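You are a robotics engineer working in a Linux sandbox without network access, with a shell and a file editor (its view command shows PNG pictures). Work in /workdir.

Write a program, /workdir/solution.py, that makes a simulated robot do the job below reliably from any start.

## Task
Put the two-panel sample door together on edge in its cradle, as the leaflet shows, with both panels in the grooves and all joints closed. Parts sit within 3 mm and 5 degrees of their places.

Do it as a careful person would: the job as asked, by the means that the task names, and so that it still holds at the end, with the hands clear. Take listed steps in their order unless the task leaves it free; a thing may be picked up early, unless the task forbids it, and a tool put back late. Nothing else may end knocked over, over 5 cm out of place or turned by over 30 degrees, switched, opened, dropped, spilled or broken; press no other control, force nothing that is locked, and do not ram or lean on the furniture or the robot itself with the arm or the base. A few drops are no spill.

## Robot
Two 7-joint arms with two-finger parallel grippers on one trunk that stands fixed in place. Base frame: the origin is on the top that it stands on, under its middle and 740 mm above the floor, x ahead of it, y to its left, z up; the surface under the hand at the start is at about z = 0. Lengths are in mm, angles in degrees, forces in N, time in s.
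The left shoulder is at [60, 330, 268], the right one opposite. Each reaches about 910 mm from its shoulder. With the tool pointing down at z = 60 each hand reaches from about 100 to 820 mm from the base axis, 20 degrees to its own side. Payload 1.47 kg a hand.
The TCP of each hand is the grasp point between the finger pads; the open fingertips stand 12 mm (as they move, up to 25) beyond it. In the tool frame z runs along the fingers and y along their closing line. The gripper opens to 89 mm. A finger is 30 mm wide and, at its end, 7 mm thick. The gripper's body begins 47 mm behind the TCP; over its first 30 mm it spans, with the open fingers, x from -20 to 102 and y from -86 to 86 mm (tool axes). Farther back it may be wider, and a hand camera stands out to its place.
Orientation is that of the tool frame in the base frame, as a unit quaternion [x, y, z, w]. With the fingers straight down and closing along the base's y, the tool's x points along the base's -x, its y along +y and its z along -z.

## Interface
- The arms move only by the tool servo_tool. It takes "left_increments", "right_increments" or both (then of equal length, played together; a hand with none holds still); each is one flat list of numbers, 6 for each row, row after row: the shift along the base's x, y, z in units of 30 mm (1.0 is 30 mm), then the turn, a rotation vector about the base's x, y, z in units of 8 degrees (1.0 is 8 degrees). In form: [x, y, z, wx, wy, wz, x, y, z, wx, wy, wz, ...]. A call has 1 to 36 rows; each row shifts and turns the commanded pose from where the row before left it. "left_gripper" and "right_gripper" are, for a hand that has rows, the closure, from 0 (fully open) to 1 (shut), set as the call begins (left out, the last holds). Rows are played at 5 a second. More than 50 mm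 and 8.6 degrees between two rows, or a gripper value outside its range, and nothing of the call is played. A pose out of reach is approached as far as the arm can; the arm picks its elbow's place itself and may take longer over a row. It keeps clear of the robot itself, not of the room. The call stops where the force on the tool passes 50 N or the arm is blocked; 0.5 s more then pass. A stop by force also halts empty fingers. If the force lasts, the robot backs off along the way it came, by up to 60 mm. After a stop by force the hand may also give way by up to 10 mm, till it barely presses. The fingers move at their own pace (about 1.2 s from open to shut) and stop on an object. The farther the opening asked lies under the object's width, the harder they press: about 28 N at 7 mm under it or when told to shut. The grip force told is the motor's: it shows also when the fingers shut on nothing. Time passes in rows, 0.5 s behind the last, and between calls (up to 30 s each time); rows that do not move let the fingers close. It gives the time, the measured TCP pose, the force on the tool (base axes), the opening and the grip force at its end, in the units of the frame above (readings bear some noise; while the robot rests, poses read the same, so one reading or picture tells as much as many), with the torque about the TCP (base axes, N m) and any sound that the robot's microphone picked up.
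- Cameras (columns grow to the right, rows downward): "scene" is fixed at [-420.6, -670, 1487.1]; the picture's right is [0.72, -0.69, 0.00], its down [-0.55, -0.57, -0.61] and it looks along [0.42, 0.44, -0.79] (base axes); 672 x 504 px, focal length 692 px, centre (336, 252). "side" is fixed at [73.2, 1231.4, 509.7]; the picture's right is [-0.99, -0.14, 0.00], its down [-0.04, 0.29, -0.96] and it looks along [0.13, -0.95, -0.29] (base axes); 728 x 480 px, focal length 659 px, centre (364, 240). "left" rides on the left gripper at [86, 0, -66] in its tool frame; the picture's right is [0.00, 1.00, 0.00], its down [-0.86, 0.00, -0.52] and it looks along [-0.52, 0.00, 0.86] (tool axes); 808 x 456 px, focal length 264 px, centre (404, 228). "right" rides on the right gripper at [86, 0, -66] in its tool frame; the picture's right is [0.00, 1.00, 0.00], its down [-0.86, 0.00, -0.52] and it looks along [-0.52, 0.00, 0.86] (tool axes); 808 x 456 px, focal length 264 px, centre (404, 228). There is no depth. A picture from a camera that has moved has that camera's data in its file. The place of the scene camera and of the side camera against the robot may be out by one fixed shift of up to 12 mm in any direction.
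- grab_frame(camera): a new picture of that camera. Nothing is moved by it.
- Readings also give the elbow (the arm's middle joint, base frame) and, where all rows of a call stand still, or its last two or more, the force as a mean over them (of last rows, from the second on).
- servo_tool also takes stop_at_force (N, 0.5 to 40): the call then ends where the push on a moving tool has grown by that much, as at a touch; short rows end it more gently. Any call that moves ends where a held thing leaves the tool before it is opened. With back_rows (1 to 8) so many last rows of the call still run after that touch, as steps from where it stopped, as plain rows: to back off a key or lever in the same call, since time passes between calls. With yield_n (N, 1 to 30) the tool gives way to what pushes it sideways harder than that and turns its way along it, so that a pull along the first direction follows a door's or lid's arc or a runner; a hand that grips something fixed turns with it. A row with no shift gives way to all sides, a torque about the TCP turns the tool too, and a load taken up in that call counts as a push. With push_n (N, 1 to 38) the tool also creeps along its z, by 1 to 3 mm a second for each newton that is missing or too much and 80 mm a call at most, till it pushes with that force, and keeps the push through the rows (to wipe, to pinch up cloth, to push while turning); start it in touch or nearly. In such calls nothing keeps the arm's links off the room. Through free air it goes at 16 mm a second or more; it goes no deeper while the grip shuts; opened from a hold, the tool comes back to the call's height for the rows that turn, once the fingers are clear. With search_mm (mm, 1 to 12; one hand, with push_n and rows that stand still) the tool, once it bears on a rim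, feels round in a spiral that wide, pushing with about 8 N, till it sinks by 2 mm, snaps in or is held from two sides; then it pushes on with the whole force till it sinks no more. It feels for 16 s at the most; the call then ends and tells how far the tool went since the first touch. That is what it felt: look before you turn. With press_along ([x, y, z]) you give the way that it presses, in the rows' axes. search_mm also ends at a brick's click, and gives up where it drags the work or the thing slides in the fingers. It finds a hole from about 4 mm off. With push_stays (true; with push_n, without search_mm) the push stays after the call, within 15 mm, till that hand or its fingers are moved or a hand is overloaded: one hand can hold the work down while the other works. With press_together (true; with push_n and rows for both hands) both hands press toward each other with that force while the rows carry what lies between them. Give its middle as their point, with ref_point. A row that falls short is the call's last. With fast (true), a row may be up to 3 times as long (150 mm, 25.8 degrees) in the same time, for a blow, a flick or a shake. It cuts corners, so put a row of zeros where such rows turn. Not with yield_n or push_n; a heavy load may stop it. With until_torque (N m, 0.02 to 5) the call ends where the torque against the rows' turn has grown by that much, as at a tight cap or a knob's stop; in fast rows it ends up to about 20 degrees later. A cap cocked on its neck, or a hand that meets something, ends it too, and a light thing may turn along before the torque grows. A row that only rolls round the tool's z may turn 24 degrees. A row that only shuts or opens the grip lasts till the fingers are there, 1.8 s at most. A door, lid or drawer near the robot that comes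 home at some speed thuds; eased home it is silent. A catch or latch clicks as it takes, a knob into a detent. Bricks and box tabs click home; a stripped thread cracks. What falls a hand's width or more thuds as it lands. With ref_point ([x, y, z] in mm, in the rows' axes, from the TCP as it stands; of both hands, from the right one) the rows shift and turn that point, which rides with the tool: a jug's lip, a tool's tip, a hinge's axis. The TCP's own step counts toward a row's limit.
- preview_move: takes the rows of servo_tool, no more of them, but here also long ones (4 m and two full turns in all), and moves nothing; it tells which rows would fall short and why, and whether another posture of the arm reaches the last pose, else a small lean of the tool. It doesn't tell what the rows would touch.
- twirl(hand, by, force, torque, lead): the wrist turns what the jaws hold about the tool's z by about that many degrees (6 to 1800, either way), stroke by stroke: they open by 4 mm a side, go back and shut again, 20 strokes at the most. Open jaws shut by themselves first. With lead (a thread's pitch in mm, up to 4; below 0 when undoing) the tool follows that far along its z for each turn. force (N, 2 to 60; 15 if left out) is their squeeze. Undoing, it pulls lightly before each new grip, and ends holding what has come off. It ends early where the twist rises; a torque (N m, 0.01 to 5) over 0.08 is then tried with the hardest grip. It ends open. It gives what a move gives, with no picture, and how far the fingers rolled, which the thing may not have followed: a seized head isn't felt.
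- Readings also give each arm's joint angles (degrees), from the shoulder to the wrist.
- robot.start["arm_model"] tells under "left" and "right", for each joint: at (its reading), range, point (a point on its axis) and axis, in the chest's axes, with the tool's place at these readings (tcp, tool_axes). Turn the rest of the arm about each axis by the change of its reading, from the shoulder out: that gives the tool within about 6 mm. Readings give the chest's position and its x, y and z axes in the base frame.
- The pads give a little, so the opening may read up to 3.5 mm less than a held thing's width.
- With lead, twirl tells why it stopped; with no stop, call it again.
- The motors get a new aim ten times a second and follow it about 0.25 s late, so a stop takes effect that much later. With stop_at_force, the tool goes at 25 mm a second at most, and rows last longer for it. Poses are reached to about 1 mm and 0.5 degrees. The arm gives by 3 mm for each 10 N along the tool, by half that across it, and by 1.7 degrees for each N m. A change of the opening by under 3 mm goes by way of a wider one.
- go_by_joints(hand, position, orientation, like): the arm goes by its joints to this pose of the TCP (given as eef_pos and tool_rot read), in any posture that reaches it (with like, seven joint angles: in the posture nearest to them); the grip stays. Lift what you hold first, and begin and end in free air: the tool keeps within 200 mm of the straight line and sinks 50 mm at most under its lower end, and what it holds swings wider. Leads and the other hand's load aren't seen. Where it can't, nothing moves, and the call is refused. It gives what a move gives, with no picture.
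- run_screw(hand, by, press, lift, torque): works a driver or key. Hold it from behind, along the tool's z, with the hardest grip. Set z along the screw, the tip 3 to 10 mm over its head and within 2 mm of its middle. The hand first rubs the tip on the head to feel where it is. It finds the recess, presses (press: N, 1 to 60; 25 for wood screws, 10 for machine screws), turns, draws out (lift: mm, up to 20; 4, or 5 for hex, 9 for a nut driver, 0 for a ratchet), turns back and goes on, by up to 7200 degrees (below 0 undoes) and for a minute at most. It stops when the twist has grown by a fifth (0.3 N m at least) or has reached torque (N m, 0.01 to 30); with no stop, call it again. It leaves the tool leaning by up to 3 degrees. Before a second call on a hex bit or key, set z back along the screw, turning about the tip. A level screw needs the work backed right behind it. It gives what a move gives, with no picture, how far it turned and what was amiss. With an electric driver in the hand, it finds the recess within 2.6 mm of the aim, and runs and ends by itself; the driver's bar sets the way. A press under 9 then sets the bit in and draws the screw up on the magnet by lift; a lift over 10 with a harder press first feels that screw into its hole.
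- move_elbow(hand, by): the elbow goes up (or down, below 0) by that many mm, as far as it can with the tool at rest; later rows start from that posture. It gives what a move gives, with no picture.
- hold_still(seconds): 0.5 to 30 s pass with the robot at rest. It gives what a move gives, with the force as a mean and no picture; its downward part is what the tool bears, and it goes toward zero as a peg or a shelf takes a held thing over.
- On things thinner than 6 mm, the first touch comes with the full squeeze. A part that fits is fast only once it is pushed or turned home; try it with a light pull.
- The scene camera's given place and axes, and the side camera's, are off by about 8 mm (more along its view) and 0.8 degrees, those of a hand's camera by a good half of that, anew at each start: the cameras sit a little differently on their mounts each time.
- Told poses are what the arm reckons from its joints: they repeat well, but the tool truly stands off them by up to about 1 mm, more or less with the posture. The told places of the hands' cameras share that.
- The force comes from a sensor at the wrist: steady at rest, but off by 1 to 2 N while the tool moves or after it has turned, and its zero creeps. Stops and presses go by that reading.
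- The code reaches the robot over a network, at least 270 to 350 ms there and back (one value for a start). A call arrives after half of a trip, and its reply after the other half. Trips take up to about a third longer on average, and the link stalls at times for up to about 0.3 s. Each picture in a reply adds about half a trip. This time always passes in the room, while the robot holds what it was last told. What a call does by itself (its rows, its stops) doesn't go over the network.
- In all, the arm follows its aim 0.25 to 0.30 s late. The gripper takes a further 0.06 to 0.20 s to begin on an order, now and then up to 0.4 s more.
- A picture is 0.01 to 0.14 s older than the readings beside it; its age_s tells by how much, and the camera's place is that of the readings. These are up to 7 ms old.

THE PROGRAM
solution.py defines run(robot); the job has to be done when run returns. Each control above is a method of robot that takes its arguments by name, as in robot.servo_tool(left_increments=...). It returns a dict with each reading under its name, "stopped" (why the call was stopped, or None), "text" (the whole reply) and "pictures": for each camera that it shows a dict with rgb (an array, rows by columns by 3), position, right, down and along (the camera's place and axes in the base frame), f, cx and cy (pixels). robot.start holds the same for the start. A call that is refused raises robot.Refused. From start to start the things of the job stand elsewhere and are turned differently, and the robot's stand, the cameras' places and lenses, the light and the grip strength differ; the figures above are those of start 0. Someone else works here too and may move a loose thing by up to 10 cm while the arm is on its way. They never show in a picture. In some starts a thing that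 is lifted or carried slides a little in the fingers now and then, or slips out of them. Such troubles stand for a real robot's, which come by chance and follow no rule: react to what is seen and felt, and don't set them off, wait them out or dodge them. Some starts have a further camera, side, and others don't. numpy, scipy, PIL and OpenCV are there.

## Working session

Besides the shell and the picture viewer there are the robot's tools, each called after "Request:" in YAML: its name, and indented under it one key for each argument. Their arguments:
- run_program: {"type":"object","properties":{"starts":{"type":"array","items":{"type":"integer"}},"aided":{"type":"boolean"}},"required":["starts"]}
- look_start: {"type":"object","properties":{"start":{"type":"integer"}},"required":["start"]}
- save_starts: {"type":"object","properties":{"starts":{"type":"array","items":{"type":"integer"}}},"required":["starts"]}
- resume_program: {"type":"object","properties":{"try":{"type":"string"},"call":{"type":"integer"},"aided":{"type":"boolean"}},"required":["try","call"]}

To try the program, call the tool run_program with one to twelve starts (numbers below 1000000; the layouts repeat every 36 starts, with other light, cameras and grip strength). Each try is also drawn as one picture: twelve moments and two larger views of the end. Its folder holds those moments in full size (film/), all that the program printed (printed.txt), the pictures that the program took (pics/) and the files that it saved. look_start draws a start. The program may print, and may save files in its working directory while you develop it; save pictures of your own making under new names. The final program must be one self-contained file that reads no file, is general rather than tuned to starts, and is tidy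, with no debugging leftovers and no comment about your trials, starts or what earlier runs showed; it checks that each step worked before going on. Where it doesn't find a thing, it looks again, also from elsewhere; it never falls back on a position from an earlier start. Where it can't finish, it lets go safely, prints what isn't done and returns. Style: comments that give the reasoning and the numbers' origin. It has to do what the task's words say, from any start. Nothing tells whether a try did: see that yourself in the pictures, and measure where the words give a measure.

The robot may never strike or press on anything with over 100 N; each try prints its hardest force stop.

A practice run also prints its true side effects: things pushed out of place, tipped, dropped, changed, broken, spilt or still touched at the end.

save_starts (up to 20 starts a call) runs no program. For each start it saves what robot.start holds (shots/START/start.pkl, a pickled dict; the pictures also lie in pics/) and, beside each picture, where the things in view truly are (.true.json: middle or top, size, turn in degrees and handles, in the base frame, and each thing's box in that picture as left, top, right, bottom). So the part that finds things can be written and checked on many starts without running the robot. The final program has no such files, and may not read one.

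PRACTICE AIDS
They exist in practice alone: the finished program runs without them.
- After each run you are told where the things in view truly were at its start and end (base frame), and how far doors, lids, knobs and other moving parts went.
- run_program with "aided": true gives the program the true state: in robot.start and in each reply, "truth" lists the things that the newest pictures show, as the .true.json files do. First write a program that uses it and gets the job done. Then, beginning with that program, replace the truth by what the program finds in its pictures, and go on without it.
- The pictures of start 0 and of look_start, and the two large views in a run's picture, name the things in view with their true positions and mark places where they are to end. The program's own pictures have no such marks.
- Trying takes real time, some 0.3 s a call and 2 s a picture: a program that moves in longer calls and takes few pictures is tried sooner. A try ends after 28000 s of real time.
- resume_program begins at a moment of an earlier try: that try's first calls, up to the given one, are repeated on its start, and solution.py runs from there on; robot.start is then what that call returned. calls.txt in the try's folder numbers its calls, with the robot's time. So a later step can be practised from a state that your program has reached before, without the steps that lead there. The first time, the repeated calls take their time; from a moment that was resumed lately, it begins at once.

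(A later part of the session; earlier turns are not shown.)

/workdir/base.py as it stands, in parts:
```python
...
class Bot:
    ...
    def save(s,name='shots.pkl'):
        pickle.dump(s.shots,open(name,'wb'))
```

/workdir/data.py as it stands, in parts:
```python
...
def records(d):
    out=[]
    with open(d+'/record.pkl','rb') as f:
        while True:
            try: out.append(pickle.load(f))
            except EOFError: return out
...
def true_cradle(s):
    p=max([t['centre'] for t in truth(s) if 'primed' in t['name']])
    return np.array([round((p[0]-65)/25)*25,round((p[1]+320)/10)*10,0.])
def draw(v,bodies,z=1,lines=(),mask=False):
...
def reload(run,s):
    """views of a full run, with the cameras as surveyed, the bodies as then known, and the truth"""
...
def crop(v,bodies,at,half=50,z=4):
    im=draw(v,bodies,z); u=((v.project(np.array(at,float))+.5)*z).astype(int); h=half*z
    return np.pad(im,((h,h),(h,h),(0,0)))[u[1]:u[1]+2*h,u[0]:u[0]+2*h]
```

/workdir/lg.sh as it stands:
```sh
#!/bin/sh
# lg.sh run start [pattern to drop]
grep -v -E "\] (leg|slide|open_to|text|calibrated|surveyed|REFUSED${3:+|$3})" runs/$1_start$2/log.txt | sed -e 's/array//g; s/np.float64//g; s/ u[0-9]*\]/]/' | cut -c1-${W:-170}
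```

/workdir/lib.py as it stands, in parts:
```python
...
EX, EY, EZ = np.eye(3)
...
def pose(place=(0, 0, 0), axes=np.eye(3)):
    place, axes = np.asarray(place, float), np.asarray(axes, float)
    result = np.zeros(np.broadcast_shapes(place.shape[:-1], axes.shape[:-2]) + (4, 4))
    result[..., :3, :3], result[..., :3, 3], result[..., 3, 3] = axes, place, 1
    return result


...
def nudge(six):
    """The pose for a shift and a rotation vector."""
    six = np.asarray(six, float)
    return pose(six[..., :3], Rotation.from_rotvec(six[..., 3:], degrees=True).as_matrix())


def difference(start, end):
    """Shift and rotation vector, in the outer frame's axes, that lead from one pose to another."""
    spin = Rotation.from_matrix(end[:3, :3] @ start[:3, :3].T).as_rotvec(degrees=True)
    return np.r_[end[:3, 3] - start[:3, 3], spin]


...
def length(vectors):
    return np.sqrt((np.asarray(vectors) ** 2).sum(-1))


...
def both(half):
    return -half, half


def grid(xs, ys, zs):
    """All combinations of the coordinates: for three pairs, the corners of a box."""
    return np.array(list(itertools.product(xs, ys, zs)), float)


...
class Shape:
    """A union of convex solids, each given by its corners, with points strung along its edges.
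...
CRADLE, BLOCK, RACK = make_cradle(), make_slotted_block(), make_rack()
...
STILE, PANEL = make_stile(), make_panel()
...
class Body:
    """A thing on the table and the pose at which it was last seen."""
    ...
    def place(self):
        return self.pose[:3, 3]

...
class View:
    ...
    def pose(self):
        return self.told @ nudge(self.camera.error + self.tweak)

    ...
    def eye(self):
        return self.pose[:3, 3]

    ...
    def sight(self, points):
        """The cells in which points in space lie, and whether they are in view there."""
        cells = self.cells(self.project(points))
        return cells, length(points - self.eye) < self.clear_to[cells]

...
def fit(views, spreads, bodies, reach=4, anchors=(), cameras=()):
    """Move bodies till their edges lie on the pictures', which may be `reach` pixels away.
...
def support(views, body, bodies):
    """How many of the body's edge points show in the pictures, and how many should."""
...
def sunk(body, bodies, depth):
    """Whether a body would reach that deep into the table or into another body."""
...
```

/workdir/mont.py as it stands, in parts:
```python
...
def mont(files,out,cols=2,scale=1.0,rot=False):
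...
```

```bash
cd /workdir && grep -E "^\[c(29[1-9]|30[0-9]|31[0-9]|32[0-6]) " runs/015_start55/log.txt | cut -c1-260; cat mont.py; cat > e.py <<'E'
from data import *
cams,V=reload('015',55)
ims=[draw(V[i],[],1) for i in (67,68,69,70)]
Image.fromarray(np.vstack([np.hstack(ims[:2]),np.hstack(ims[2:])])).save('v/a.png')
E
python3 e.py
```

```text
[c291 p64 t619 u110] recheck panel 2 [ 389.37 -250.12 78.66] (array([-0.21, 0.09, -0.55, 0.03, 0.06, -0.09]), np.float64(0.92))
[c291 p64 t619 u111] pick right cost 1.26 tcp [ 0. 9.86 49.09] z [ 0. -0. -1.] width 6.00 to [325. 143. 121.] 30.00 30.00
[c292 p64 t622 u111] open_to 30.00 -> 30.00 grip 0.1 F [-0.4 0.7 3. ]
[c293 p64 t626 u111] leg right [ 407. -249. 281.] [ 14. -21. 0. 129. -2. 76. -61.] off 1 open 30.00
[c294 p64 t627 u111] leg right [ 394. -240. 197.] [ 14. -20. 1. 142. 1. 61. -76.] off 0 open 30.00
[c297 p65 t633 u111] slide right [ -2.9 -0. -69.9 -0. -0. 0. ] left [-0.2 0. -0.1 -0. -0.4 -0. ] F [ 0.3 0.2 -0.1] open 30.00
[c300 p66 t636 u111] open_to -6.00 -> 5.90 grip 27.2 F [ 0. -0.2 -0.2]
[c301 p66 t640 u111] slide right [ 2.9 0. 69.9 0. 0. 0. ] left [-0.5 -0.2 -0.4 -0.1 -0.3 -0. ] F [ 0.1 -0.2 -0.7] open 5.90
[c302 p66 t643 u111] leg right [325. 153. 374.] [ 59. 17. 3. 71. -1. 92. -28.] off 1 open 5.90
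[c302 p66 t643 u117] watcher [4.1, 5.1, 5.3, 5.3, 5.4, 6.0, 6.6, 7.5]
[c303 p66 t650 u117] leg left [391. 283. 256.] [-65. 9. 42. 122. 41. 104. -44.] off 3 open 69.00
[c304 p66 t652 u117] slide right [ 0. -0. -32.5 0.1 -0. 0. ] left [ 0. -0.1 -0.6 0.1 -0. -0. ] F [-0.4 0.1 -0.8] open 5.90
[c308 p68 t656 u117] held 2 moved [-0.87 3.41 -0.31 0.41 -0.11 0.26] share 0.68 shown [1 1 1 1 1 1] [-0.24 0.14 0.24 -0.03 -0.04 -0.03] [-0.28 0.26 -0.39 -0.08 -0.08 0.03]
[c309 p68 t658 u117] slide right [ 1. -3. 0.4 -0.4 0.1 -0.3] left [-0.3 -0.2 0.2 0.2 -0.2 -0.2] F [-0.2 0.1 -1. ] open 5.90
[c310 p68 t666 u117] slide right [ 0. 0. -175. 0. 0. 0.] left [ -0.1 -0.6 -85.8 0.2 -0.1 -0.3] F [-0.2 -0.3 -0.5] open 5.90
[c311 p68 t674 u117] text {} t: 674.4 left_eef_pos: [391.8, 282.8, 255.4] left_tool_rot: [0.811, -0.099, -0.142, 0.559] left_wrist_force: [-0.2, 0.3, 0.7] left_torque: [0.15, -0.05, 0.02] left_opening: 69.0 left_grip_force: 0.1 left_joint angles: [-61.5, 9.0, 
[c311 p68 t674 u117] slide right [ 0. 0. -175. 0. 0. 0.] left [ -0.6 -0.2 -10.4 0.3 -0.1 -0.3] F [-0.2 -1.3 0.8] open 5.90 stopped in row 34 (right hand): the force on the tool changed by as much as was asked; the commanded pose now lies on the row's line, as 
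[c311 p68 t674 u117] inserted 0 [ 0.57 0.16 6.38 -0.26 0.14 0.27]
[c312 p68 t679 u117] slide right [ 0. 0. 164.6 0. 0. 0. ] left [ 0.1 0.2 1. 0.2 -0.2 -0.3] F [ 0. 0.3 -1.3] open 5.90
[c316 p70 t682 u117] doubt twin [325.4 69.43 121.9 ] 1 68 363 [ 0.31 -0.52 0.11 -0.04 0.03 0. ]
[c316 p70 t682 u118] TROUBLE the held part doesn't show where it should
[c317 p70 t686 u118] slide right [ 0.1 -0. 30. 0. 0. 0. ] left [-0.1 0. 1.2 0.2 -0.2 -0.3] F [ 0. -0.1 -0.7] open 5.90
[c318 p70 t688 u118] leg left [137. 619. 437.] [-75. -30. 0. 110. 0. 100. 0.] off 3 open 69.00
[c319 p70 t691 u118] leg right [ 394. -240. 197.] [ 14. -20. 1. 142. 1. 61. -76.] off 1 open 5.90
[c320 p70 t694 u118] slide right [ -1.9 -3. -44.2 -0.3 0.1 -0.2] left [ 0. -0.5 0.1 -0.2 0.1 0.2] F [-0.1 -0.1 -0.5] open 5.90
[c321 p70 t697 u118] text {} t: 697.0 left_eef_pos: [138.5, 618.8, 436.5] left_tool_rot: [0.793, 0.609, -0.001, 0.0] left_wrist_force: [-0.3, -0.2, 0.2] left_torque: [0.07, -0.05, 0.01] left_opening: 69.0 left_grip_force: 0.1 left_joint angles: [-72.2, -29.9, 
[c321 p70 t697 u118] slide right [ 0. 0. -41. 0. 0. 0.] left [ 0.1 -0.7 -22.2 -0.3 0.1 0. ] F [-0.5 -0.2 0.5] open 5.90 stopped in row 10 (right hand): the force on the tool changed by as much as was asked; the commanded pose now lies on the row's line, as far
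[c322 p70 t698 u118] open_to 30.00 -> 30.00 grip 0.0 F [-0.1 -0.2 -0.1]
[c323 p70 t700 u118] slide right [ 3. -0. 69.9 0. 0. 0. ] left [ 0.4 -0.8 0.1 -0.2 0.2 0.2] F [-0.3 -0.2 0. ] open 30.00
[c324 p70 t704 u118] leg right [423. 78. 314.] [27. 16. 21. 84. 3. 82. 20.] off 2 open 30.00
[c326 p71 t705 u118] doubt panel [ 389.16 -250.03 78.11] 1 50 152 [ 2.26 -0.05 -1.06 -0. 0.22 0.02]
[c326 p71 t705 u118] doubt twin [325.4 69.43 121.9 ] 1 63 295 [ 0.21 4.58 -0.41 -0.2 -0.08 -0. ]
import sys
from PIL import Image
def mont(files,out,cols=2,scale=1.0,rot=False):
    ims=[f if isinstance(f,Image.Image) else (Image.open(f) if isinstance(f,str) else Image.fromarray(f)) for f in files]
    ims=[i.convert('RGB') for i in ims]
    if rot: ims=[i.rotate(180) for i in ims]
    if scale!=1: ims=[i.resize((int(i.width*scale),int(i.height*scale)),Image.BICUBIC) for i in ims]
    w=max(i.width for i in ims); h=max(i.height for i in ims)
    W=Image.new('RGB',(w*min(cols,len(ims)),h*((len(ims)+cols-1)//cols)))
    for k,i in enumerate(ims): W.paste(i,(w*(k%cols),h*(k//cols)))
    W.save(out)
if __name__=='__main__':
    mont(sys.argv[4:],sys.argv[1],int(sys.argv[2]),float(sys.argv[3]))
```

View /workdir/v/a.png

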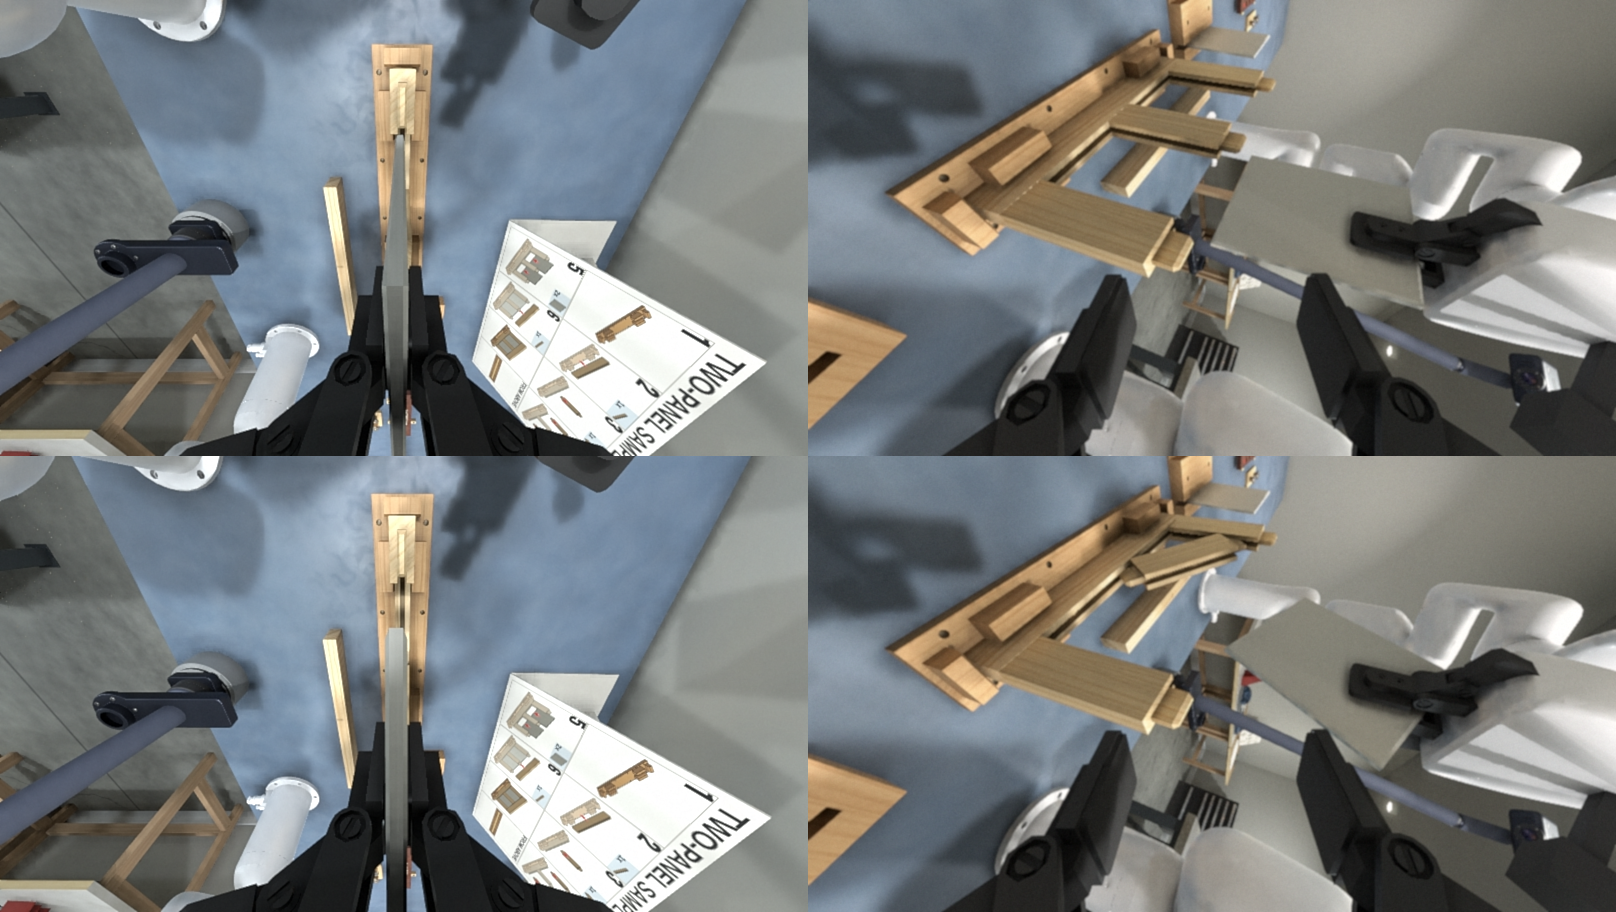

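```bash
cd /workdir && cat > e.py <<'E'
from data import *
cams,V=reload('015',55)
def tool(v,h): return pose(v.state[h+'_eef_pos'],Rotation.from_quat(v.state[h+'_tool_rot']).as_matrix())
views=[V[67],V[68]]; B=V[68].bodies
fit(views,{},B,anchors=[B[0]])
p=[b for b in B if b.shape is PANEL][0]; print(p.place)
q=Body(PANEL,pose(p.place+(-.87,3.41,-.31),nudge([0,0,0,.41,-.11,.26])[:3,:3]@p.pose[:3,:3]))
ims=[crop(V[68],[b],p.place-20*EZ,130,3) for b in (p,q)]+[crop(V[67],[b],p.place+(0,50,0),130,3) for b in (p,q)]
mont(ims,'v/a.png')
E
python3 e.py; grep -hE "held|advance" runs/015_start*/log.txt | grep -A3 "advance.*panel" | grep held | cut -c1-110
```

```text
[325.   143.4  292.66]
[c330 p74 t702 u121] held 2 moved [ 0.55 1.04 -1.43 0.08 -0.7 0.05] share 0.95 shown [1 1 1 1 1 1] [-0.07 0.11
[c337 p76 t713 u121] held 2 moved [-1.08 0.16 2. 0.26 1.08 0.42] share 0.92 shown [1 1 1 1 1 1] [-0.12 -0.15 -
[c392 p84 t836 u133] held 2 moved [-1.08 -1.02 -1.38 -0.02 -0.04 -1.15] share 0.79 shown [1 1 1 1 1 1] [ 0.05 
[c399 p86 t848 u133] held 2 moved [ 0.76 -0.47 1.01 -3.04 0.03 0.89] share 0.73 shown [1 1 1 1 1 1] [-0.11 0.1
[c404 p88 t854 u133] held 2 moved [ 0.4 0.03 -0.17 -0.09 -0.07 0.13] share 0.70 shown [1 1 1 1 1 1] [ 0.04 0.0
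[c359 p78 t748 u131] held 2 moved [-0.64 -0.57 1.39 0.2 0.15 -0.12] share 0.76 shown [1 1 1 1 1 1] [-0.07 -0. 
[c366 p80 t759 u132] held 2 moved [ 0.17 -1.21 0.07 -1.34 0.2 0.09] share 0.77 shown [1 1 1 1 1 1] [-0.07 -0.0
[c373 p82 t771 u132] held 2 moved [-0.25 -1.15 0.24 -1.37 0.19 -0.12] share 0.75 shown [1 1 1 1 1 1] [-0.04 -0
[c469 p107 t939 u147] held 2 moved [ 0.04 0.43 -0.51 0.05 -0.08 -0.27] share 0.72 shown [1 1 1 1 1 1] [-0.1 -0
[c476 p109 t950 u148] held 2 moved [ 0.01 -1.07 0.07 -0.9 -0.12 0.15] share 0.73 shown [1 1 1 1 1 1] [-0.12 0.
[c483 p111 t962 u148] held 2 moved [-0.1 -0.95 0.45 -1.3 0.2 -0.24] share 0.74 shown [1 1 1 1 1 1] [-0.14 -0.0
[c579 p136 t1138 u166] held 2 moved [ 0.42 2.99 1.12 0.17 -0.16 0.18] share 0.70 shown [1 1 1 1 1 1] [-0.2 0.0
[c587 p138 t1163 u167] TROUBLE the held part doesn't show where it should
[c411 p93 t867 u147] held 2 moved [-0.74 0.66 0.51 -0.05 0.09 0.09] share 0.79 shown [1 1 1 1 1 1] [ 0.78 -0.0
[c454 p101 t957 u155] held 2 moved [ 0.26 -0.19 0.1 -0.04 -0.23 -0.1 ] share 0.85 shown [1 1 1 1 1 1] [ 0.54 0
[c495 p109 t1056 u170] held 2 moved [ 0.16 -0.18 -0.28 -0.02 1.29 0.19] share 0.94 shown [1 1 1 1 1 1] [-0.36 
[c302 p70 t639 u116] held 2 moved [-0.27 2.59 -0.32 0.12 -0.06 -0.24] share 0.70 shown [1 1 1 1 1 1] [ 0.18 -0
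[c358 p83 t765 u135] held 2 moved [-0.01 -0.08 0.09 0.32 -0.1 -0.35] share 0.87 shown [1 1 1 1 1 1] [-0.1 0.12
[c406 p91 t875 u147] held 2 moved [ 0. -0.2 -7.15 4.69 0.66 -0.1 ] share 0.93 shown [1 1 1 1 1 1] [0. 0. 0. 0.
[c435 p93 t874 u146] held 2 moved [-0.62 -2.33 -1.77 -0.14 0.13 -0.09] share 0.63 shown [1 1 1 1 1 1] [ 0.15 -
[c479 p101 t964 u153] held 2 moved [ 0.75 1.43 -1.38 0.39 0.03 -0.02] share 0.76 shown [1 1 1 1 1 1] [ 0.44 -0
[c520 p109 t1049 u164] held 2 moved [-0.06 1.42 -1.29 0.13 0.5 0.1 ] share 0.92 shown [1 1 1 1 1 1] [0. 0. 0. 
[c396 p98 t860 u158] held 2 moved [-1.27 -0.88 -1.45 0.15 0.02 -0.84] share 0.76 shown [1 1 1 1 1 1] [ 0.18 -0
[c403 p100 t871 u159] held 2 moved [-0.13 -1.24 1.36 -4.6 0.06 0.05] share 0.73 shown [1 1 1 1 1 1] [ 0.15 -0.
[c408 p102 t876 u159] held 2 moved [ 1.04 0.4 1.58 -0.01 -0.28 0.75] share 0.65 shown [1 1 1 1 1 1] [ 0.17 -0.
[c451 p110 t973 u171] held 2 moved [ 0.23 0.11 0.46 -0.16 0.07 -0.7 ] share 0.85 shown [1 1 1 1 1 1] [-0.09 0.
[c490 p118 t1061 u182] held 2 moved [-0.47 0.43 0.8 0.05 1.15 -0. ] share 0.91 shown [1 1 1 1 1 1] [0. 0. 0. 0
[c341 p82 t698 u126] held 2 moved [-0.06 0.37 -1.25 -0.03 0.09 0.02] share 0.90 shown [1 1 1 1 1 1] [-0.05 -0.
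[c383 p90 t795 u137] held 2 moved [ 0.48 -0.52 1.04 -0.02 -0.79 0.13] share 0.95 shown [1 1 1 1 1 1] [-0.03 0.
[c390 p92 t806 u137] held 2 moved [-0.63 0.08 -0.36 -0.02 0.56 -0.41] share 0.95 shown [1 1 1 1 1 1] [ 0.05 0.
[c308 p68 t656 u117] held 2 moved [-0.87 3.41 -0.31 0.41 -0.11 0.26] share 0.68 shown [1 1 1 1 1 1] [-0.24 0.1
[c316 p70 t682 u118] TROUBLE the held part doesn't show where it should
[c334 p78 t725 u136] held 2 moved [ 0.03 1.09 -2.81 -1.53 0.08 -0.14] share 0.76 shown [1 1 1 1 1 1] [-0.03 -0
[c374 p86 t821 u147] held 2 moved [ 0.45 2.02 0.88 0.19 0.03 -0.41] share 0.79 shown [1 1 1 1 1 1] [-0.04 -0.1
[c412 p94 t909 u159] held 2 moved [-1.11 0.81 0.23 -0.09 0.55 0.02] share 0.94 shown [1 1 1 1 1 1] [0. 0. 0. 0
[c306 p70 t673 u211] held 2 moved [ 0.6 0.56 -0.43 -0.1 0.06 -0.29] share 0.90 shown [1 1 1 1 1 1] [ 0.22 -0.0
[c353 p78 t775 u220] held 2 moved [ 0.89 -0.84 2.68 -0.11 -0.45 0.12] share 0.90 shown [1 1 1 1 1 1] [-0.24 -0
[c393 p86 t862 u228] held 2 moved [-0.55 -0.44 -0.03 0.27 0.15 -0. ] share 0.92 shown [1 1 1 1 1 1] [0. 0. 0. 
```

View /workdir/v/a.png

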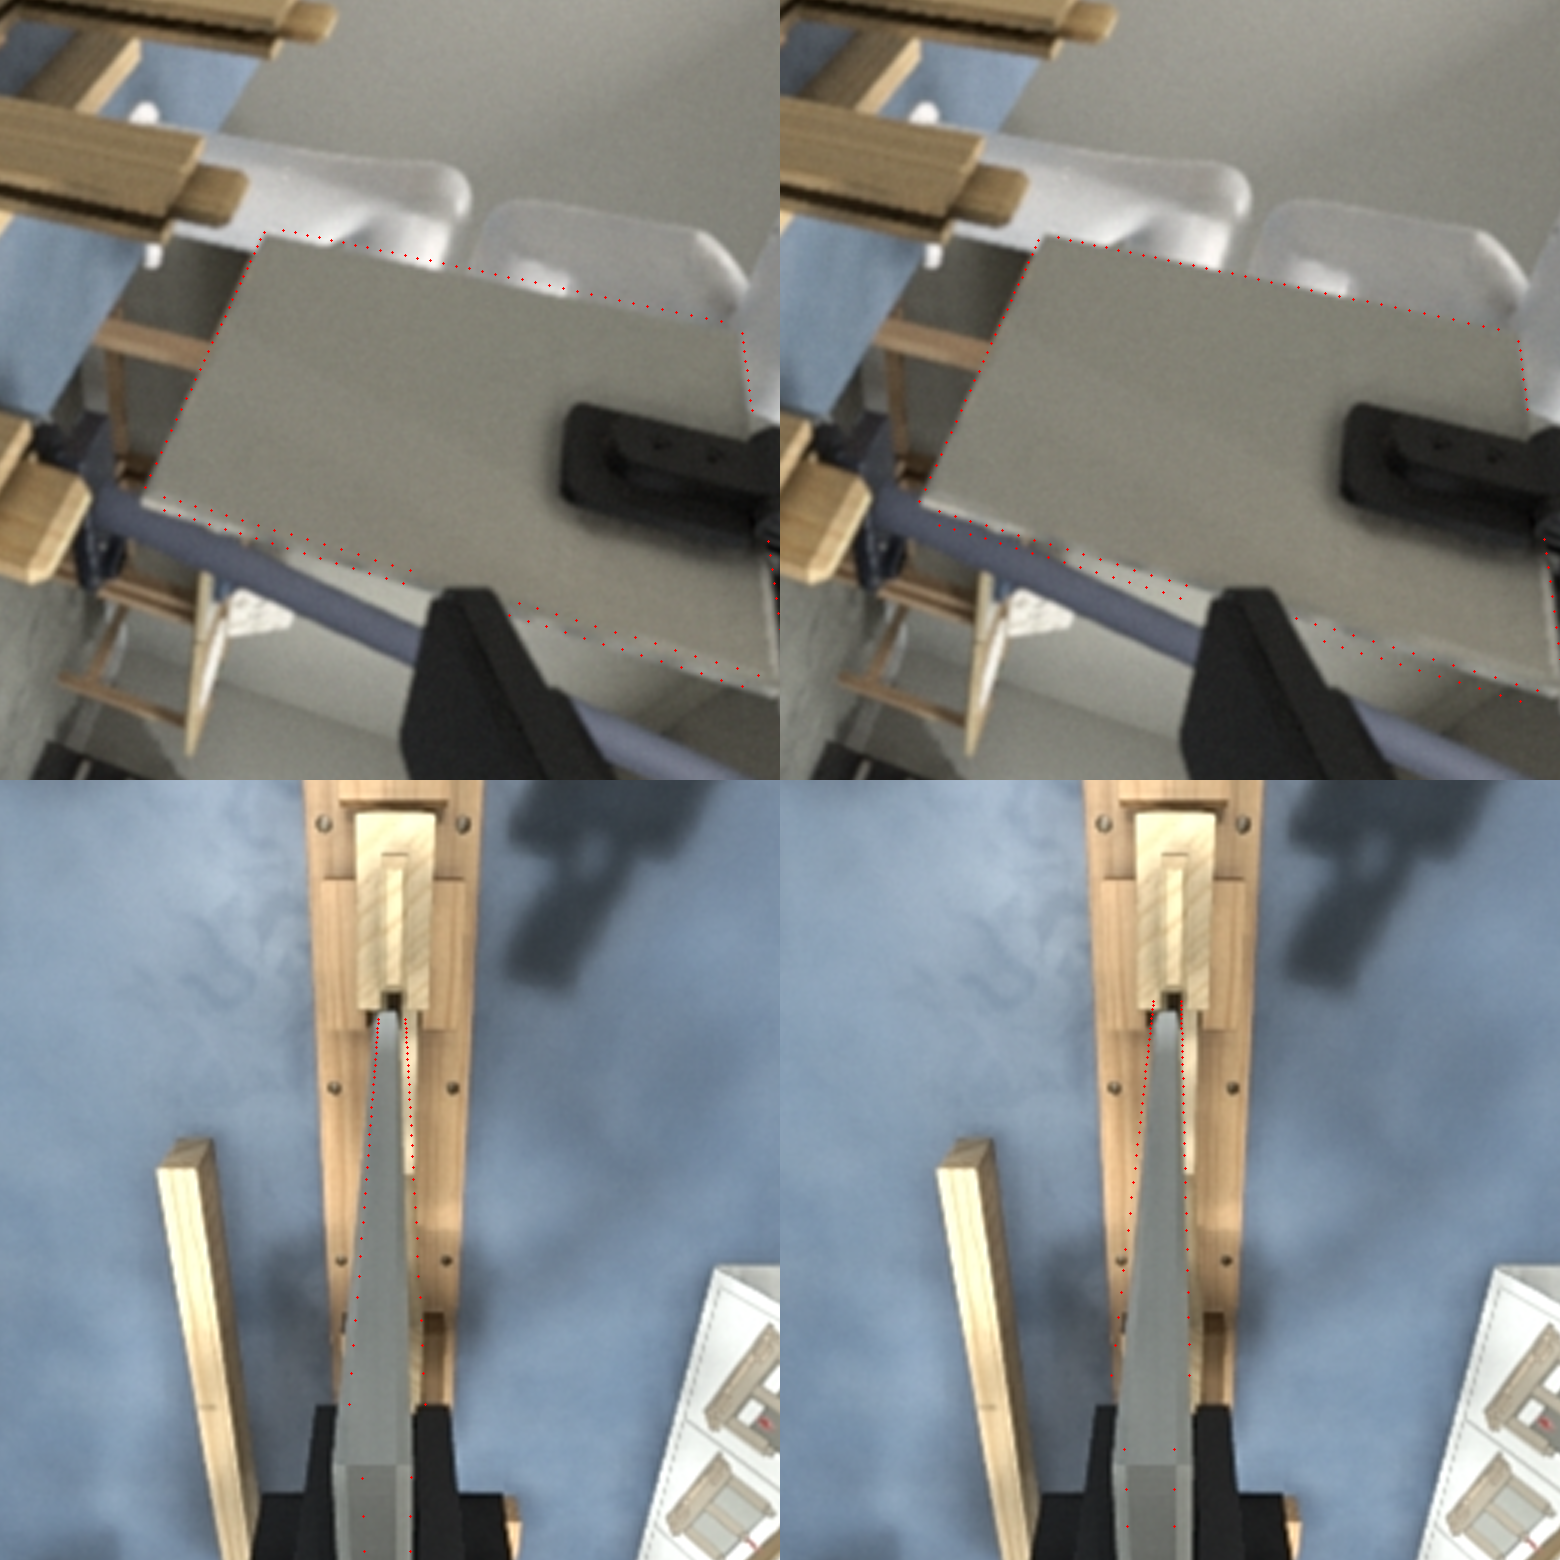

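```bash
cd /workdir && W=150 ./lg.sh 015 53 "watcher|doubt|grooves|held|seated|searched" | tail -22; echo; grep -hE "TROUBLE|FORGET" runs/015_start{36,38,40,42,43,50,57,59}/log.txt | cut -c1-100; grep -h "recheck panel" runs/015_start*/log.txt | sed 's/array//;s/np.float64//' | cut -d' ' -f7- | cut -c1-100
```

```text
[c494 p112 t1058] NO PATH 15 left [82.9, 21.0, -7.4, 116.5, 11.9, 28.3, -22.0] [84.9, -18.5, -24.8, 128.4, -0.4, 55.4, -29.4] [-72.1, -30.1, -1.9, 110
[c494 p112 t1058] NO PATH 12 left [82.9, 21.0, -7.4, 116.5, 11.9, 28.3, -22.0] [84.9, -18.5, -24.8, 128.4, -0.4, 55.4, -29.4] [-72.1, -30.1, -1.9, 110
[c494 p112 t1058] TROUBLE the left arm finds no clear way
[c535 p122 t1151] == advance top stile stile [ 197.97 -206.13 22.32] wanted t 1151.90
[c546 p124 t1173] recheck stile 2 [ 197.97 -206.13 22.32] (([ 0.02, 0.42, -0.13, -0.05, 0. , -0.05]), (0.97))
[c546 p124 t1173] pick left cost 1.28 tcp [ 0. -25.64 -17.77] z [ 0. -0.26 0.97] width 19.00 to [275. -30. 209.] 33.00 43.00
[c549 p124 t1184] NO PATH 30 left [-72.1, -30.2, -1.8, 110.3, -1.0, 99.8, 1.3] [81.2, 20.3, -5.8, 116.2, 10.6, 29.2, -21.2] [-72.5, -30.3, -1.5, 110.4
[c549 p124 t1184] NO PATH 22 left [-72.1, -30.2, -1.8, 110.3, -1.0, 99.8, 1.3] [81.2, 20.3, -5.8, 116.2, 10.6, 29.2, -21.2] [-72.5, -30.3, -1.5, 110.4
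[c560 p126 t1210] NO PATH 30 left [78.6, 20.3, -3.2, 116.2, 9.0, 29.1, -20.2] [83.9, -18.6, -23.7, 127.5, -0.0, 56.5, -29.6] [-72.5, -30.2, -1.5, 110.
[c560 p126 t1210] NO PATH 22 left [78.6, 20.3, -3.2, 116.2, 9.0, 29.1, -20.2] [83.9, -18.6, -23.7, 127.5, -0.0, 56.5, -29.6] [-72.5, -30.2, -1.5, 110.
[c560 p126 t1210] NO PATH 15 left [78.6, 20.3, -3.2, 116.2, 9.0, 29.1, -20.2] [83.9, -18.6, -23.7, 127.5, -0.0, 56.5, -29.6] [-72.5, -30.2, -1.5, 110.
[c560 p126 t1210] NO PATH 12 left [78.6, 20.3, -3.2, 116.2, 9.0, 29.1, -20.2] [83.9, -18.6, -23.7, 127.5, -0.0, 56.5, -29.6] [-72.5, -30.2, -1.5, 110.
[c560 p126 t1210] TROUBLE the left arm finds no clear way
[c606 p136 t1315] == advance top stile stile [ 197.99 -205.7 22.19] wanted t 1315.70
[c617 p138 t1336] recheck stile 2 [ 197.99 -205.7 22.19] (([-0. , -1.18, -0.01, 0.04, 0.04, -0.1 ]), (0.97))
[c617 p138 t1336] pick left cost 1.14 tcp [ 0. -25.64 -15.65] z [ 0. -0.26 0.97] width 19.00 to [275. -30. 209.] 43.00 43.00
[c619 p138 t1345] NO PATH 30 left [-72.0, -30.1, -1.9, 110.1, -0.8, 99.8, 1.1] [80.9, 20.7, -5.5, 116.0, 10.6, 29.0, -21.3] [-72.2, -30.2, -1.7, 110.3
[c629 p140 t1369] NO PATH 30 left [77.5, 20.5, -2.1, 116.3, 8.1, 28.6, -19.7] [84.2, -18.6, -24.1, 127.8, -0.1, 56.1, -29.5] [-72.2, -30.3, -1.7, 110.
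[c629 p140 t1369] NO PATH 22 left [77.5, 20.5, -2.1, 116.3, 8.1, 28.6, -19.7] [84.2, -18.6, -24.1, 127.8, -0.1, 56.1, -29.5] [-72.2, -30.3, -1.7, 110.
[c629 p140 t1369] NO PATH 15 left [77.5, 20.5, -2.1, 116.3, 8.1, 28.6, -19.7] [84.2, -18.6, -24.1, 127.8, -0.1, 56.1, -29.5] [-72.2, -30.3, -1.7, 110.
[c629 p140 t1369] NO PATH 12 left [77.5, 20.5, -2.1, 116.3, 8.1, 28.6, -19.7] [84.2, -18.6, -24.1, 127.8, -0.1, 56.1, -29.5] [-72.2, -30.3, -1.7, 110.
[c629 p140 t1369] TROUBLE the left arm finds no clear way

[c423 p96 t853 u135] TROUBLE the left panel doesn't go in
[c533 p125 t1044 u152] TROUBLE the left panel doesn't go in
[c587 p138 t1163 u167] TROUBLE the held part doesn't show where it should
[c610 p143 t1212 u174] FORGET panel [ 386.22 -308.6 76.33]
[c610 p143 t1212 u174] FORGET twin [325.76 20.16 121.46]
[c672 p160 t1348 u205] FORGET rail [325.87 -39.41 111.67]
[c672 p160 t1348 u205] TROUBLE a part is no longer where it was
[c222 p55 t476 u98] TROUBLE the fingers met something on their way down
[c238 p60 t508 u104] FORGET endrail [469.91 -90.06 9.45]
[c185 p44 t402 u95] FORGET twin [510.74 223.14 9.95]
[c185 p44 t402 u95] TROUBLE a part is no longer where it was
[c303 p75 t662 u127] FORGET endrail [190. -19.61 16.33]
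[c303 p75 t662 u127] TROUBLE a part is no longer where it was
2 [ 320.38 -249.41 78.54] (([ 0.55, -0.21, -0.5 , 0.15, -0.33, -0.15]), (0.95))
2 [ 389.78 -249.28 78.37] (([-0.92, -0.99, 1.12, 0.1 , 0.87, 0.08]), (0.86))
2 [ 385.16 -299.93 78.14] (([-0.9 , 0.66, -1.36, -0.12, -0.83, -0.5 ]), (0.83))
2 [ 384.26 -299.27 76.79] (([-0.51, -0.46, 1.6 , 0.08, 0.27, -0.13]), (0.81))
2 [ 383.75 -299.73 78.39] (([ 2.47, -8.88, -2.06, 0.01, 0.44, 0.21]), (0.78))
2 [ 321.82 -399.21 78.24] (([-1.12, -0.63, -0.55, 0.14, -0.28, 0.05]), (0.81))
2 [ 391.23 -399.32 78.62] (([-0.85, 0.35, -1.1 , 0.02, -0.19, -0.3 ]), (0.74))
2 [ 389.2 -449.84 78.21] (([-0.32, -0.52, -0.26, 0.12, 0.25, -0.51]), (0.95))
2 [ 319.53 -449.57 78.34] (([ 0.2 , -0.5 , -0.09, 0.12, -0.36, 0.15]), (0.96))
2 [ 321.7 -248.94 78.09] (([-0.78, -1.69, 0.77, -0.12, -0.51, -0.6 ]), (0.67))
2 [ 390.48 -249.03 78.5 ] (([-1.7 , -0.66, 0.05, -0.07, 0.11, -0.15]), (0.77))
2 [ 389.61 -450.05 78.18] (([ 0.22, -0.29, -0.17, -0.09, -0.29, -0.28]), (0.85))
2 [ 320.32 -450.97 78.33] (([-0.3 , 0.65, -0.38, -0.03, 0.02, -0.72]), (0.91))
2 [ 340.07 -350.16 78.23] (([-0.43, 0.01, 0.15, 0.12, 0.57, -0.49]), (0.84))
2 [ 270.4 -351.19 78.32] (([ 0.99, 0.68, -0.61, -0.07, -0.7 , 0.45]), (0.88))
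2 [ 319.51 -250.68 78.04] None
2 [ 389.37 -250.12 78.66] (([-0.21, 0.09, -0.55, 0.03, 0.06, -0.09]), (0.92))
2 [319.65 -51.09 78.72] (([ 0.08, 0.54, -0.63, -0.18, -0.13, 0.21]), (0.94))
2 [388.57 -49.97 78.8 ] (([ 0.07, -0.53, -0.53, -0.2 , -0.12, -0.31]), (0.82))
2 [ 389.26 -349.33 78.65] (([ 0.19, -0.51, -0.23, -0.02, 0.35, -0.46]), (0.89))
2 [ 320.2 -349.38 79. ] (([ 0.35, -0.8 , -1.33, 0.04, -0.9 , -0.3 ]), (0.88))
```

```bash
cd /workdir && cat > e.py <<'E'
from data import *
cams,V=reload('015',55)
B=V[56].bodies
p=min([b for b in B if b.shape is PANEL],key=lambda b:b.place[0]); print(p.place,difference(pose(),p.pose))
ims=[crop(V[i],[p],p.place,130,3) for i in (56,57)]
mont(ims,'v/a.png')
E
python3 e.py
```

```text
[ 319.51 -250.68   78.04] [ 319.51 -250.68   78.04    0.13   -2.05   -0.46]
```

View /workdir/v/a.png

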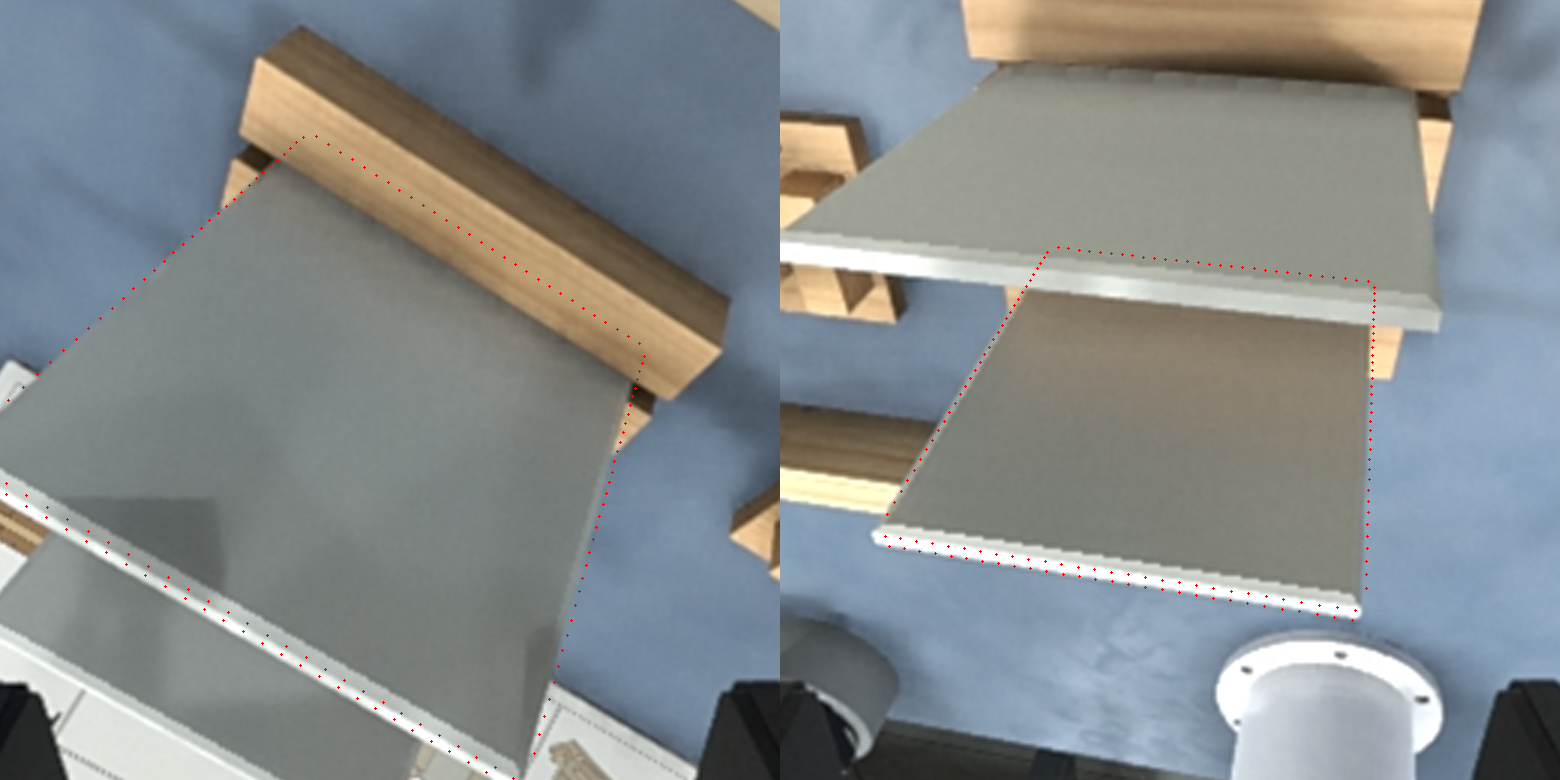

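```bash
cd /workdir && cat > e.py <<'E'
from data import *
for s in (36,38,40,42,43,50,53,55,57,59):
    R=[r for r in records(f'runs/015_start{s}') if r[0]=='view']; B=dict(R[20][5]); c=true_cradle(s)
    print(s,*[(n,(B[n][:2,3]-c[:2]).round(1).tolist(),round(float(np.degrees(np.arctan2(B[n][1,0],B[n][0,0]))),1)) for n in ('cradle','rack','block') if n in B])
E
python3 e.py; cat t2.py
```

```text
36 ('cradle', [0.1, -0.1], -0.0) ('rack', [29.8, -319.8], -0.1) ('block', [50.4, 299.4], 180.0)
38 ('cradle', [0.3, -0.0], 0.0) ('rack', [30.4, -319.7], -179.9) ('block', [49.9, 299.1], 180.0)
40 ('cradle', [1.0, 0.8], 0.1) ('rack', [31.8, -319.3], 0.1) ('block', [50.5, 300.8], 180.0)
42 ('cradle', [0.0, -0.0], -0.0) ('rack', [29.5, -319.2], 180.0) ('block', [50.3, 300.2], -0.4)
43 ('cradle', [0.6, -0.0], 0.1) ('rack', [31.5, -319.2], 0.2) ('block', [49.8, 299.2], -179.8)
50 ('cradle', [-0.4, 0.4], 0.0) ('rack', [29.4, -319.2], -180.0) ('block', [49.2, 300.0], 0.0)
53 ('cradle', [0.5, -0.3], 0.0) ('rack', [30.4, -320.2], 180.0) ('block', [50.4, 299.0], -0.1)
55 ('cradle', [0.0, -0.4], -0.0) ('rack', [29.8, -320.1], -0.0) ('block', [50.4, 298.5], 179.9)
57 ('cradle', [-0.3, -0.4], -0.0) ('rack', [29.4, -320.5], -0.0) ('block', [49.5, 298.8], 179.8)
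59 ('cradle', [-0.0, 0.2], 0.1) ('rack', [30.0, -319.5], -179.9) ('block', [49.2, 299.6], -179.9)
from data import *
import lib
from multiprocessing import Pool
class R: Refused=Exception
def one(s):
    lib.log=lambda *a:None; t0=time.time()
    cams,views,_=load(survey_dir(s)); r=R(); r.start=pickle.load(open(f'shots/{s}/start.pkl','rb')); b=Bench(r)
    for h in b.hands: h.camera=cams[h.name]; h.slide=lambda *a:None
    b.look_over=lambda j:[] if j else views[:12]; b.look_round=lambda *a:[]
    b.survey(); B=b.bodies; T=truth(s); o='%2d c%s'%(s,(B[0].place-true_cradle(s))[:2].round(1))
    for sh,n,nm in ((LEAFLET,1,'leaflet'),(STILE,2,'stile'),(BLOCK,1,''),(RACK,1,''),(PANEL,2,'primed'),(RAIL,3,'rail')):
        f=b.having(sh)
        ref=np.array([t['centre'] for t in T if nm in t['name']]) if nm else true_cradle(s)[None]+((30,-320,0) if sh is RACK else (49,300,0))
        o+='|'+('' if len(f)==n else ' MISSING'+NAMES[sh])
        o+=' '.join('%d(%d)'%(length(ref-(carry(x.pose,np.array([[97,0,133.]]))[0] if sh is LEAFLET else x.place)).min(),x.share*10) for x in f)
    pickle.dump(([(NAMES[x.shape],x.pose) for x in B],{h:c.error for h,c in cams.items()}),open(f'meas/found{s}.pkl','wb'))
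    return o+' %ds'%(time.time()-t0)
S=[int(a) for a in sys.argv[1:]] or range(36)
with Pool(2) as p:
    for r in p.imap(one,S): print(r,flush=True)
```

```bash
cd /workdir && cat > e.py <<'E'
from data import *
cams,V=reload('015',55)
B=V[56].bodies; views=V[56:58]
p=min([b for b in B if b.shape is PANEL],key=lambda b:b.place[0]); O=[b for b in B if b is not p]
print([support([v],p,O) for v in views],sunk(p,O,2.5))
b=Body(PANEL,p.pose)
for r in (5,2):
    fit(views,{b:np.array([6,6,6,3,3,3.])},O,r); print(difference(p.pose,b.pose),[support([v],b,O) for v in views],sunk(b,O,2.5))
# close-ups of the panel's corners from a pick picture
ims=[cv2.resize(V[i].rgb[y:y+130,x:x+130],None,fx=4,fy=4,interpolation=cv2.INTER_CUBIC) for i,x,y in ((65,340,160),(66,335,220),(67,335,110))]
mont(ims,'v/a.png',3)
E
python3 e.py
```

```text
[(np.float64(33.62771473477787), 118), (np.float64(45.814826528107446), 113)] False
[-1.16  0.77  0.26 -0.28  1.9   0.47] [(np.float64(76.51886687444274), 118), (np.float64(108.32362949611374), 116)] True
[-1.26  0.77  0.3  -0.24  1.93  0.58] [(np.float64(76.43567291171775), 118), (np.float64(109.02834228422643), 116)] True
```

View /workdir/v/a.png

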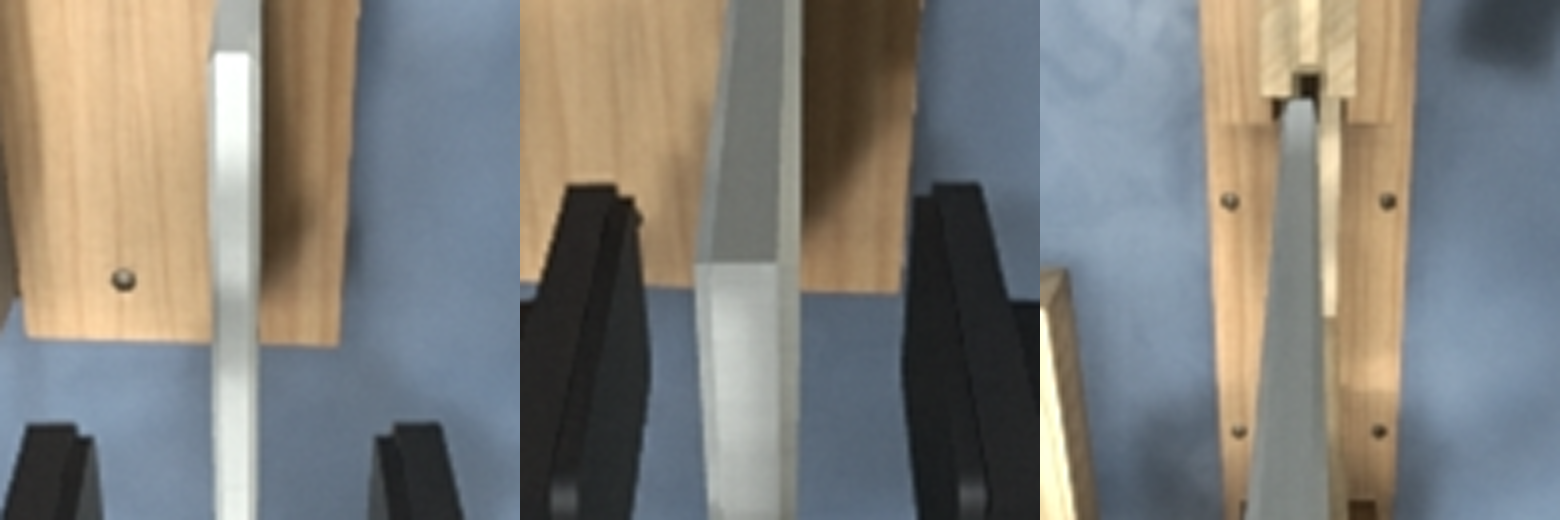

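```bash
cd /workdir && cat > e.py <<'E'
from data import *
from scipy.optimize import minimize
def rack(p):
    inner,outer,end,half,top,floor=p
    solids = [grid(xs, both(half), (floor, top)) for xs in ((-end, -outer), both(inner), (outer, end))]
    solids.append(grid(both(end), both(half), (0, floor)))
    return Shape(solids, half_turns=[EZ], spacing=6)
D=[]
for s in (36,42,50,57,59):
    cams,V=reload('015',s); c=true_cradle(s)+(30,-320,0)
    vs=[v for v in V[20:] if length(v.eye-c)<330 and v.sight(c)[1]]
    D+=[(v,c) for v in vs]
print(len(D))
def score(p):
    sh=rack(p); t=0
    for v,c in D:
        b=Body(sh,pose(c)); s,e=support([v],b,[x for x in v.bodies if x.shape is not RACK]); t+=s-0.3*e
    return t
p=np.array([31,39,58,70,26,6.])
for step in (1,.4):
  for i in range(6):
    r=[score(p+d*step*np.eye(6)[i]) for d in range(-3,4)]; p[i]+=(np.argmax(r)-3)*step
    print(i,p[i],np.round(r))
v,c=D[len(D)//2]; v2,c2=D[-1]; v3,c3=D[4]
mont([crop(a,[Body(rack(p),pose(b))],b,100,3) for a,b in ((v,c),(v2,c2),(v3,c3))],'v/a.png',3)
E
time python3 e.py
```

```text
53
0 28.0 [2037. 1847. 1651. 1602. 1466. 1459. 1515.]
1 36.0 [2518. 2402. 2146. 2037. 2049. 2105. 2182.]
2 58.0 [1754. 1908. 2330. 2518. 1868. 1588. 1689.]
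3 70.0 [1479. 1731. 2374. 2518. 1733. 1509. 1366.]
4 25.0 [1899. 2278. 2707. 2518. 2252. 1851. 1469.]
5 3.0 [2760. 2741. 2669. 2707. 2717. 2713. 2685.]
0 28.0 [2390. 2489. 2713. 2760. 2655. 2609. 2496.]
1 36.0 [2512. 2671. 2745. 2760. 2725. 2692. 2478.]
2 58.0 [2343. 2511. 2655. 2760. 2522. 2181. 1939.]
3 69.6 [2162. 2651. 2964. 2760. 2295. 2108. 1898.]
4 25.4 [2308. 2623. 2740. 2964. 2971. 2935. 2789.]
5 2.6 [2944. 2973. 2989. 2971. 2955. 2939. 2938.]
real	0m18.194s
user	0m17.184s
sys	0m0.546s
```

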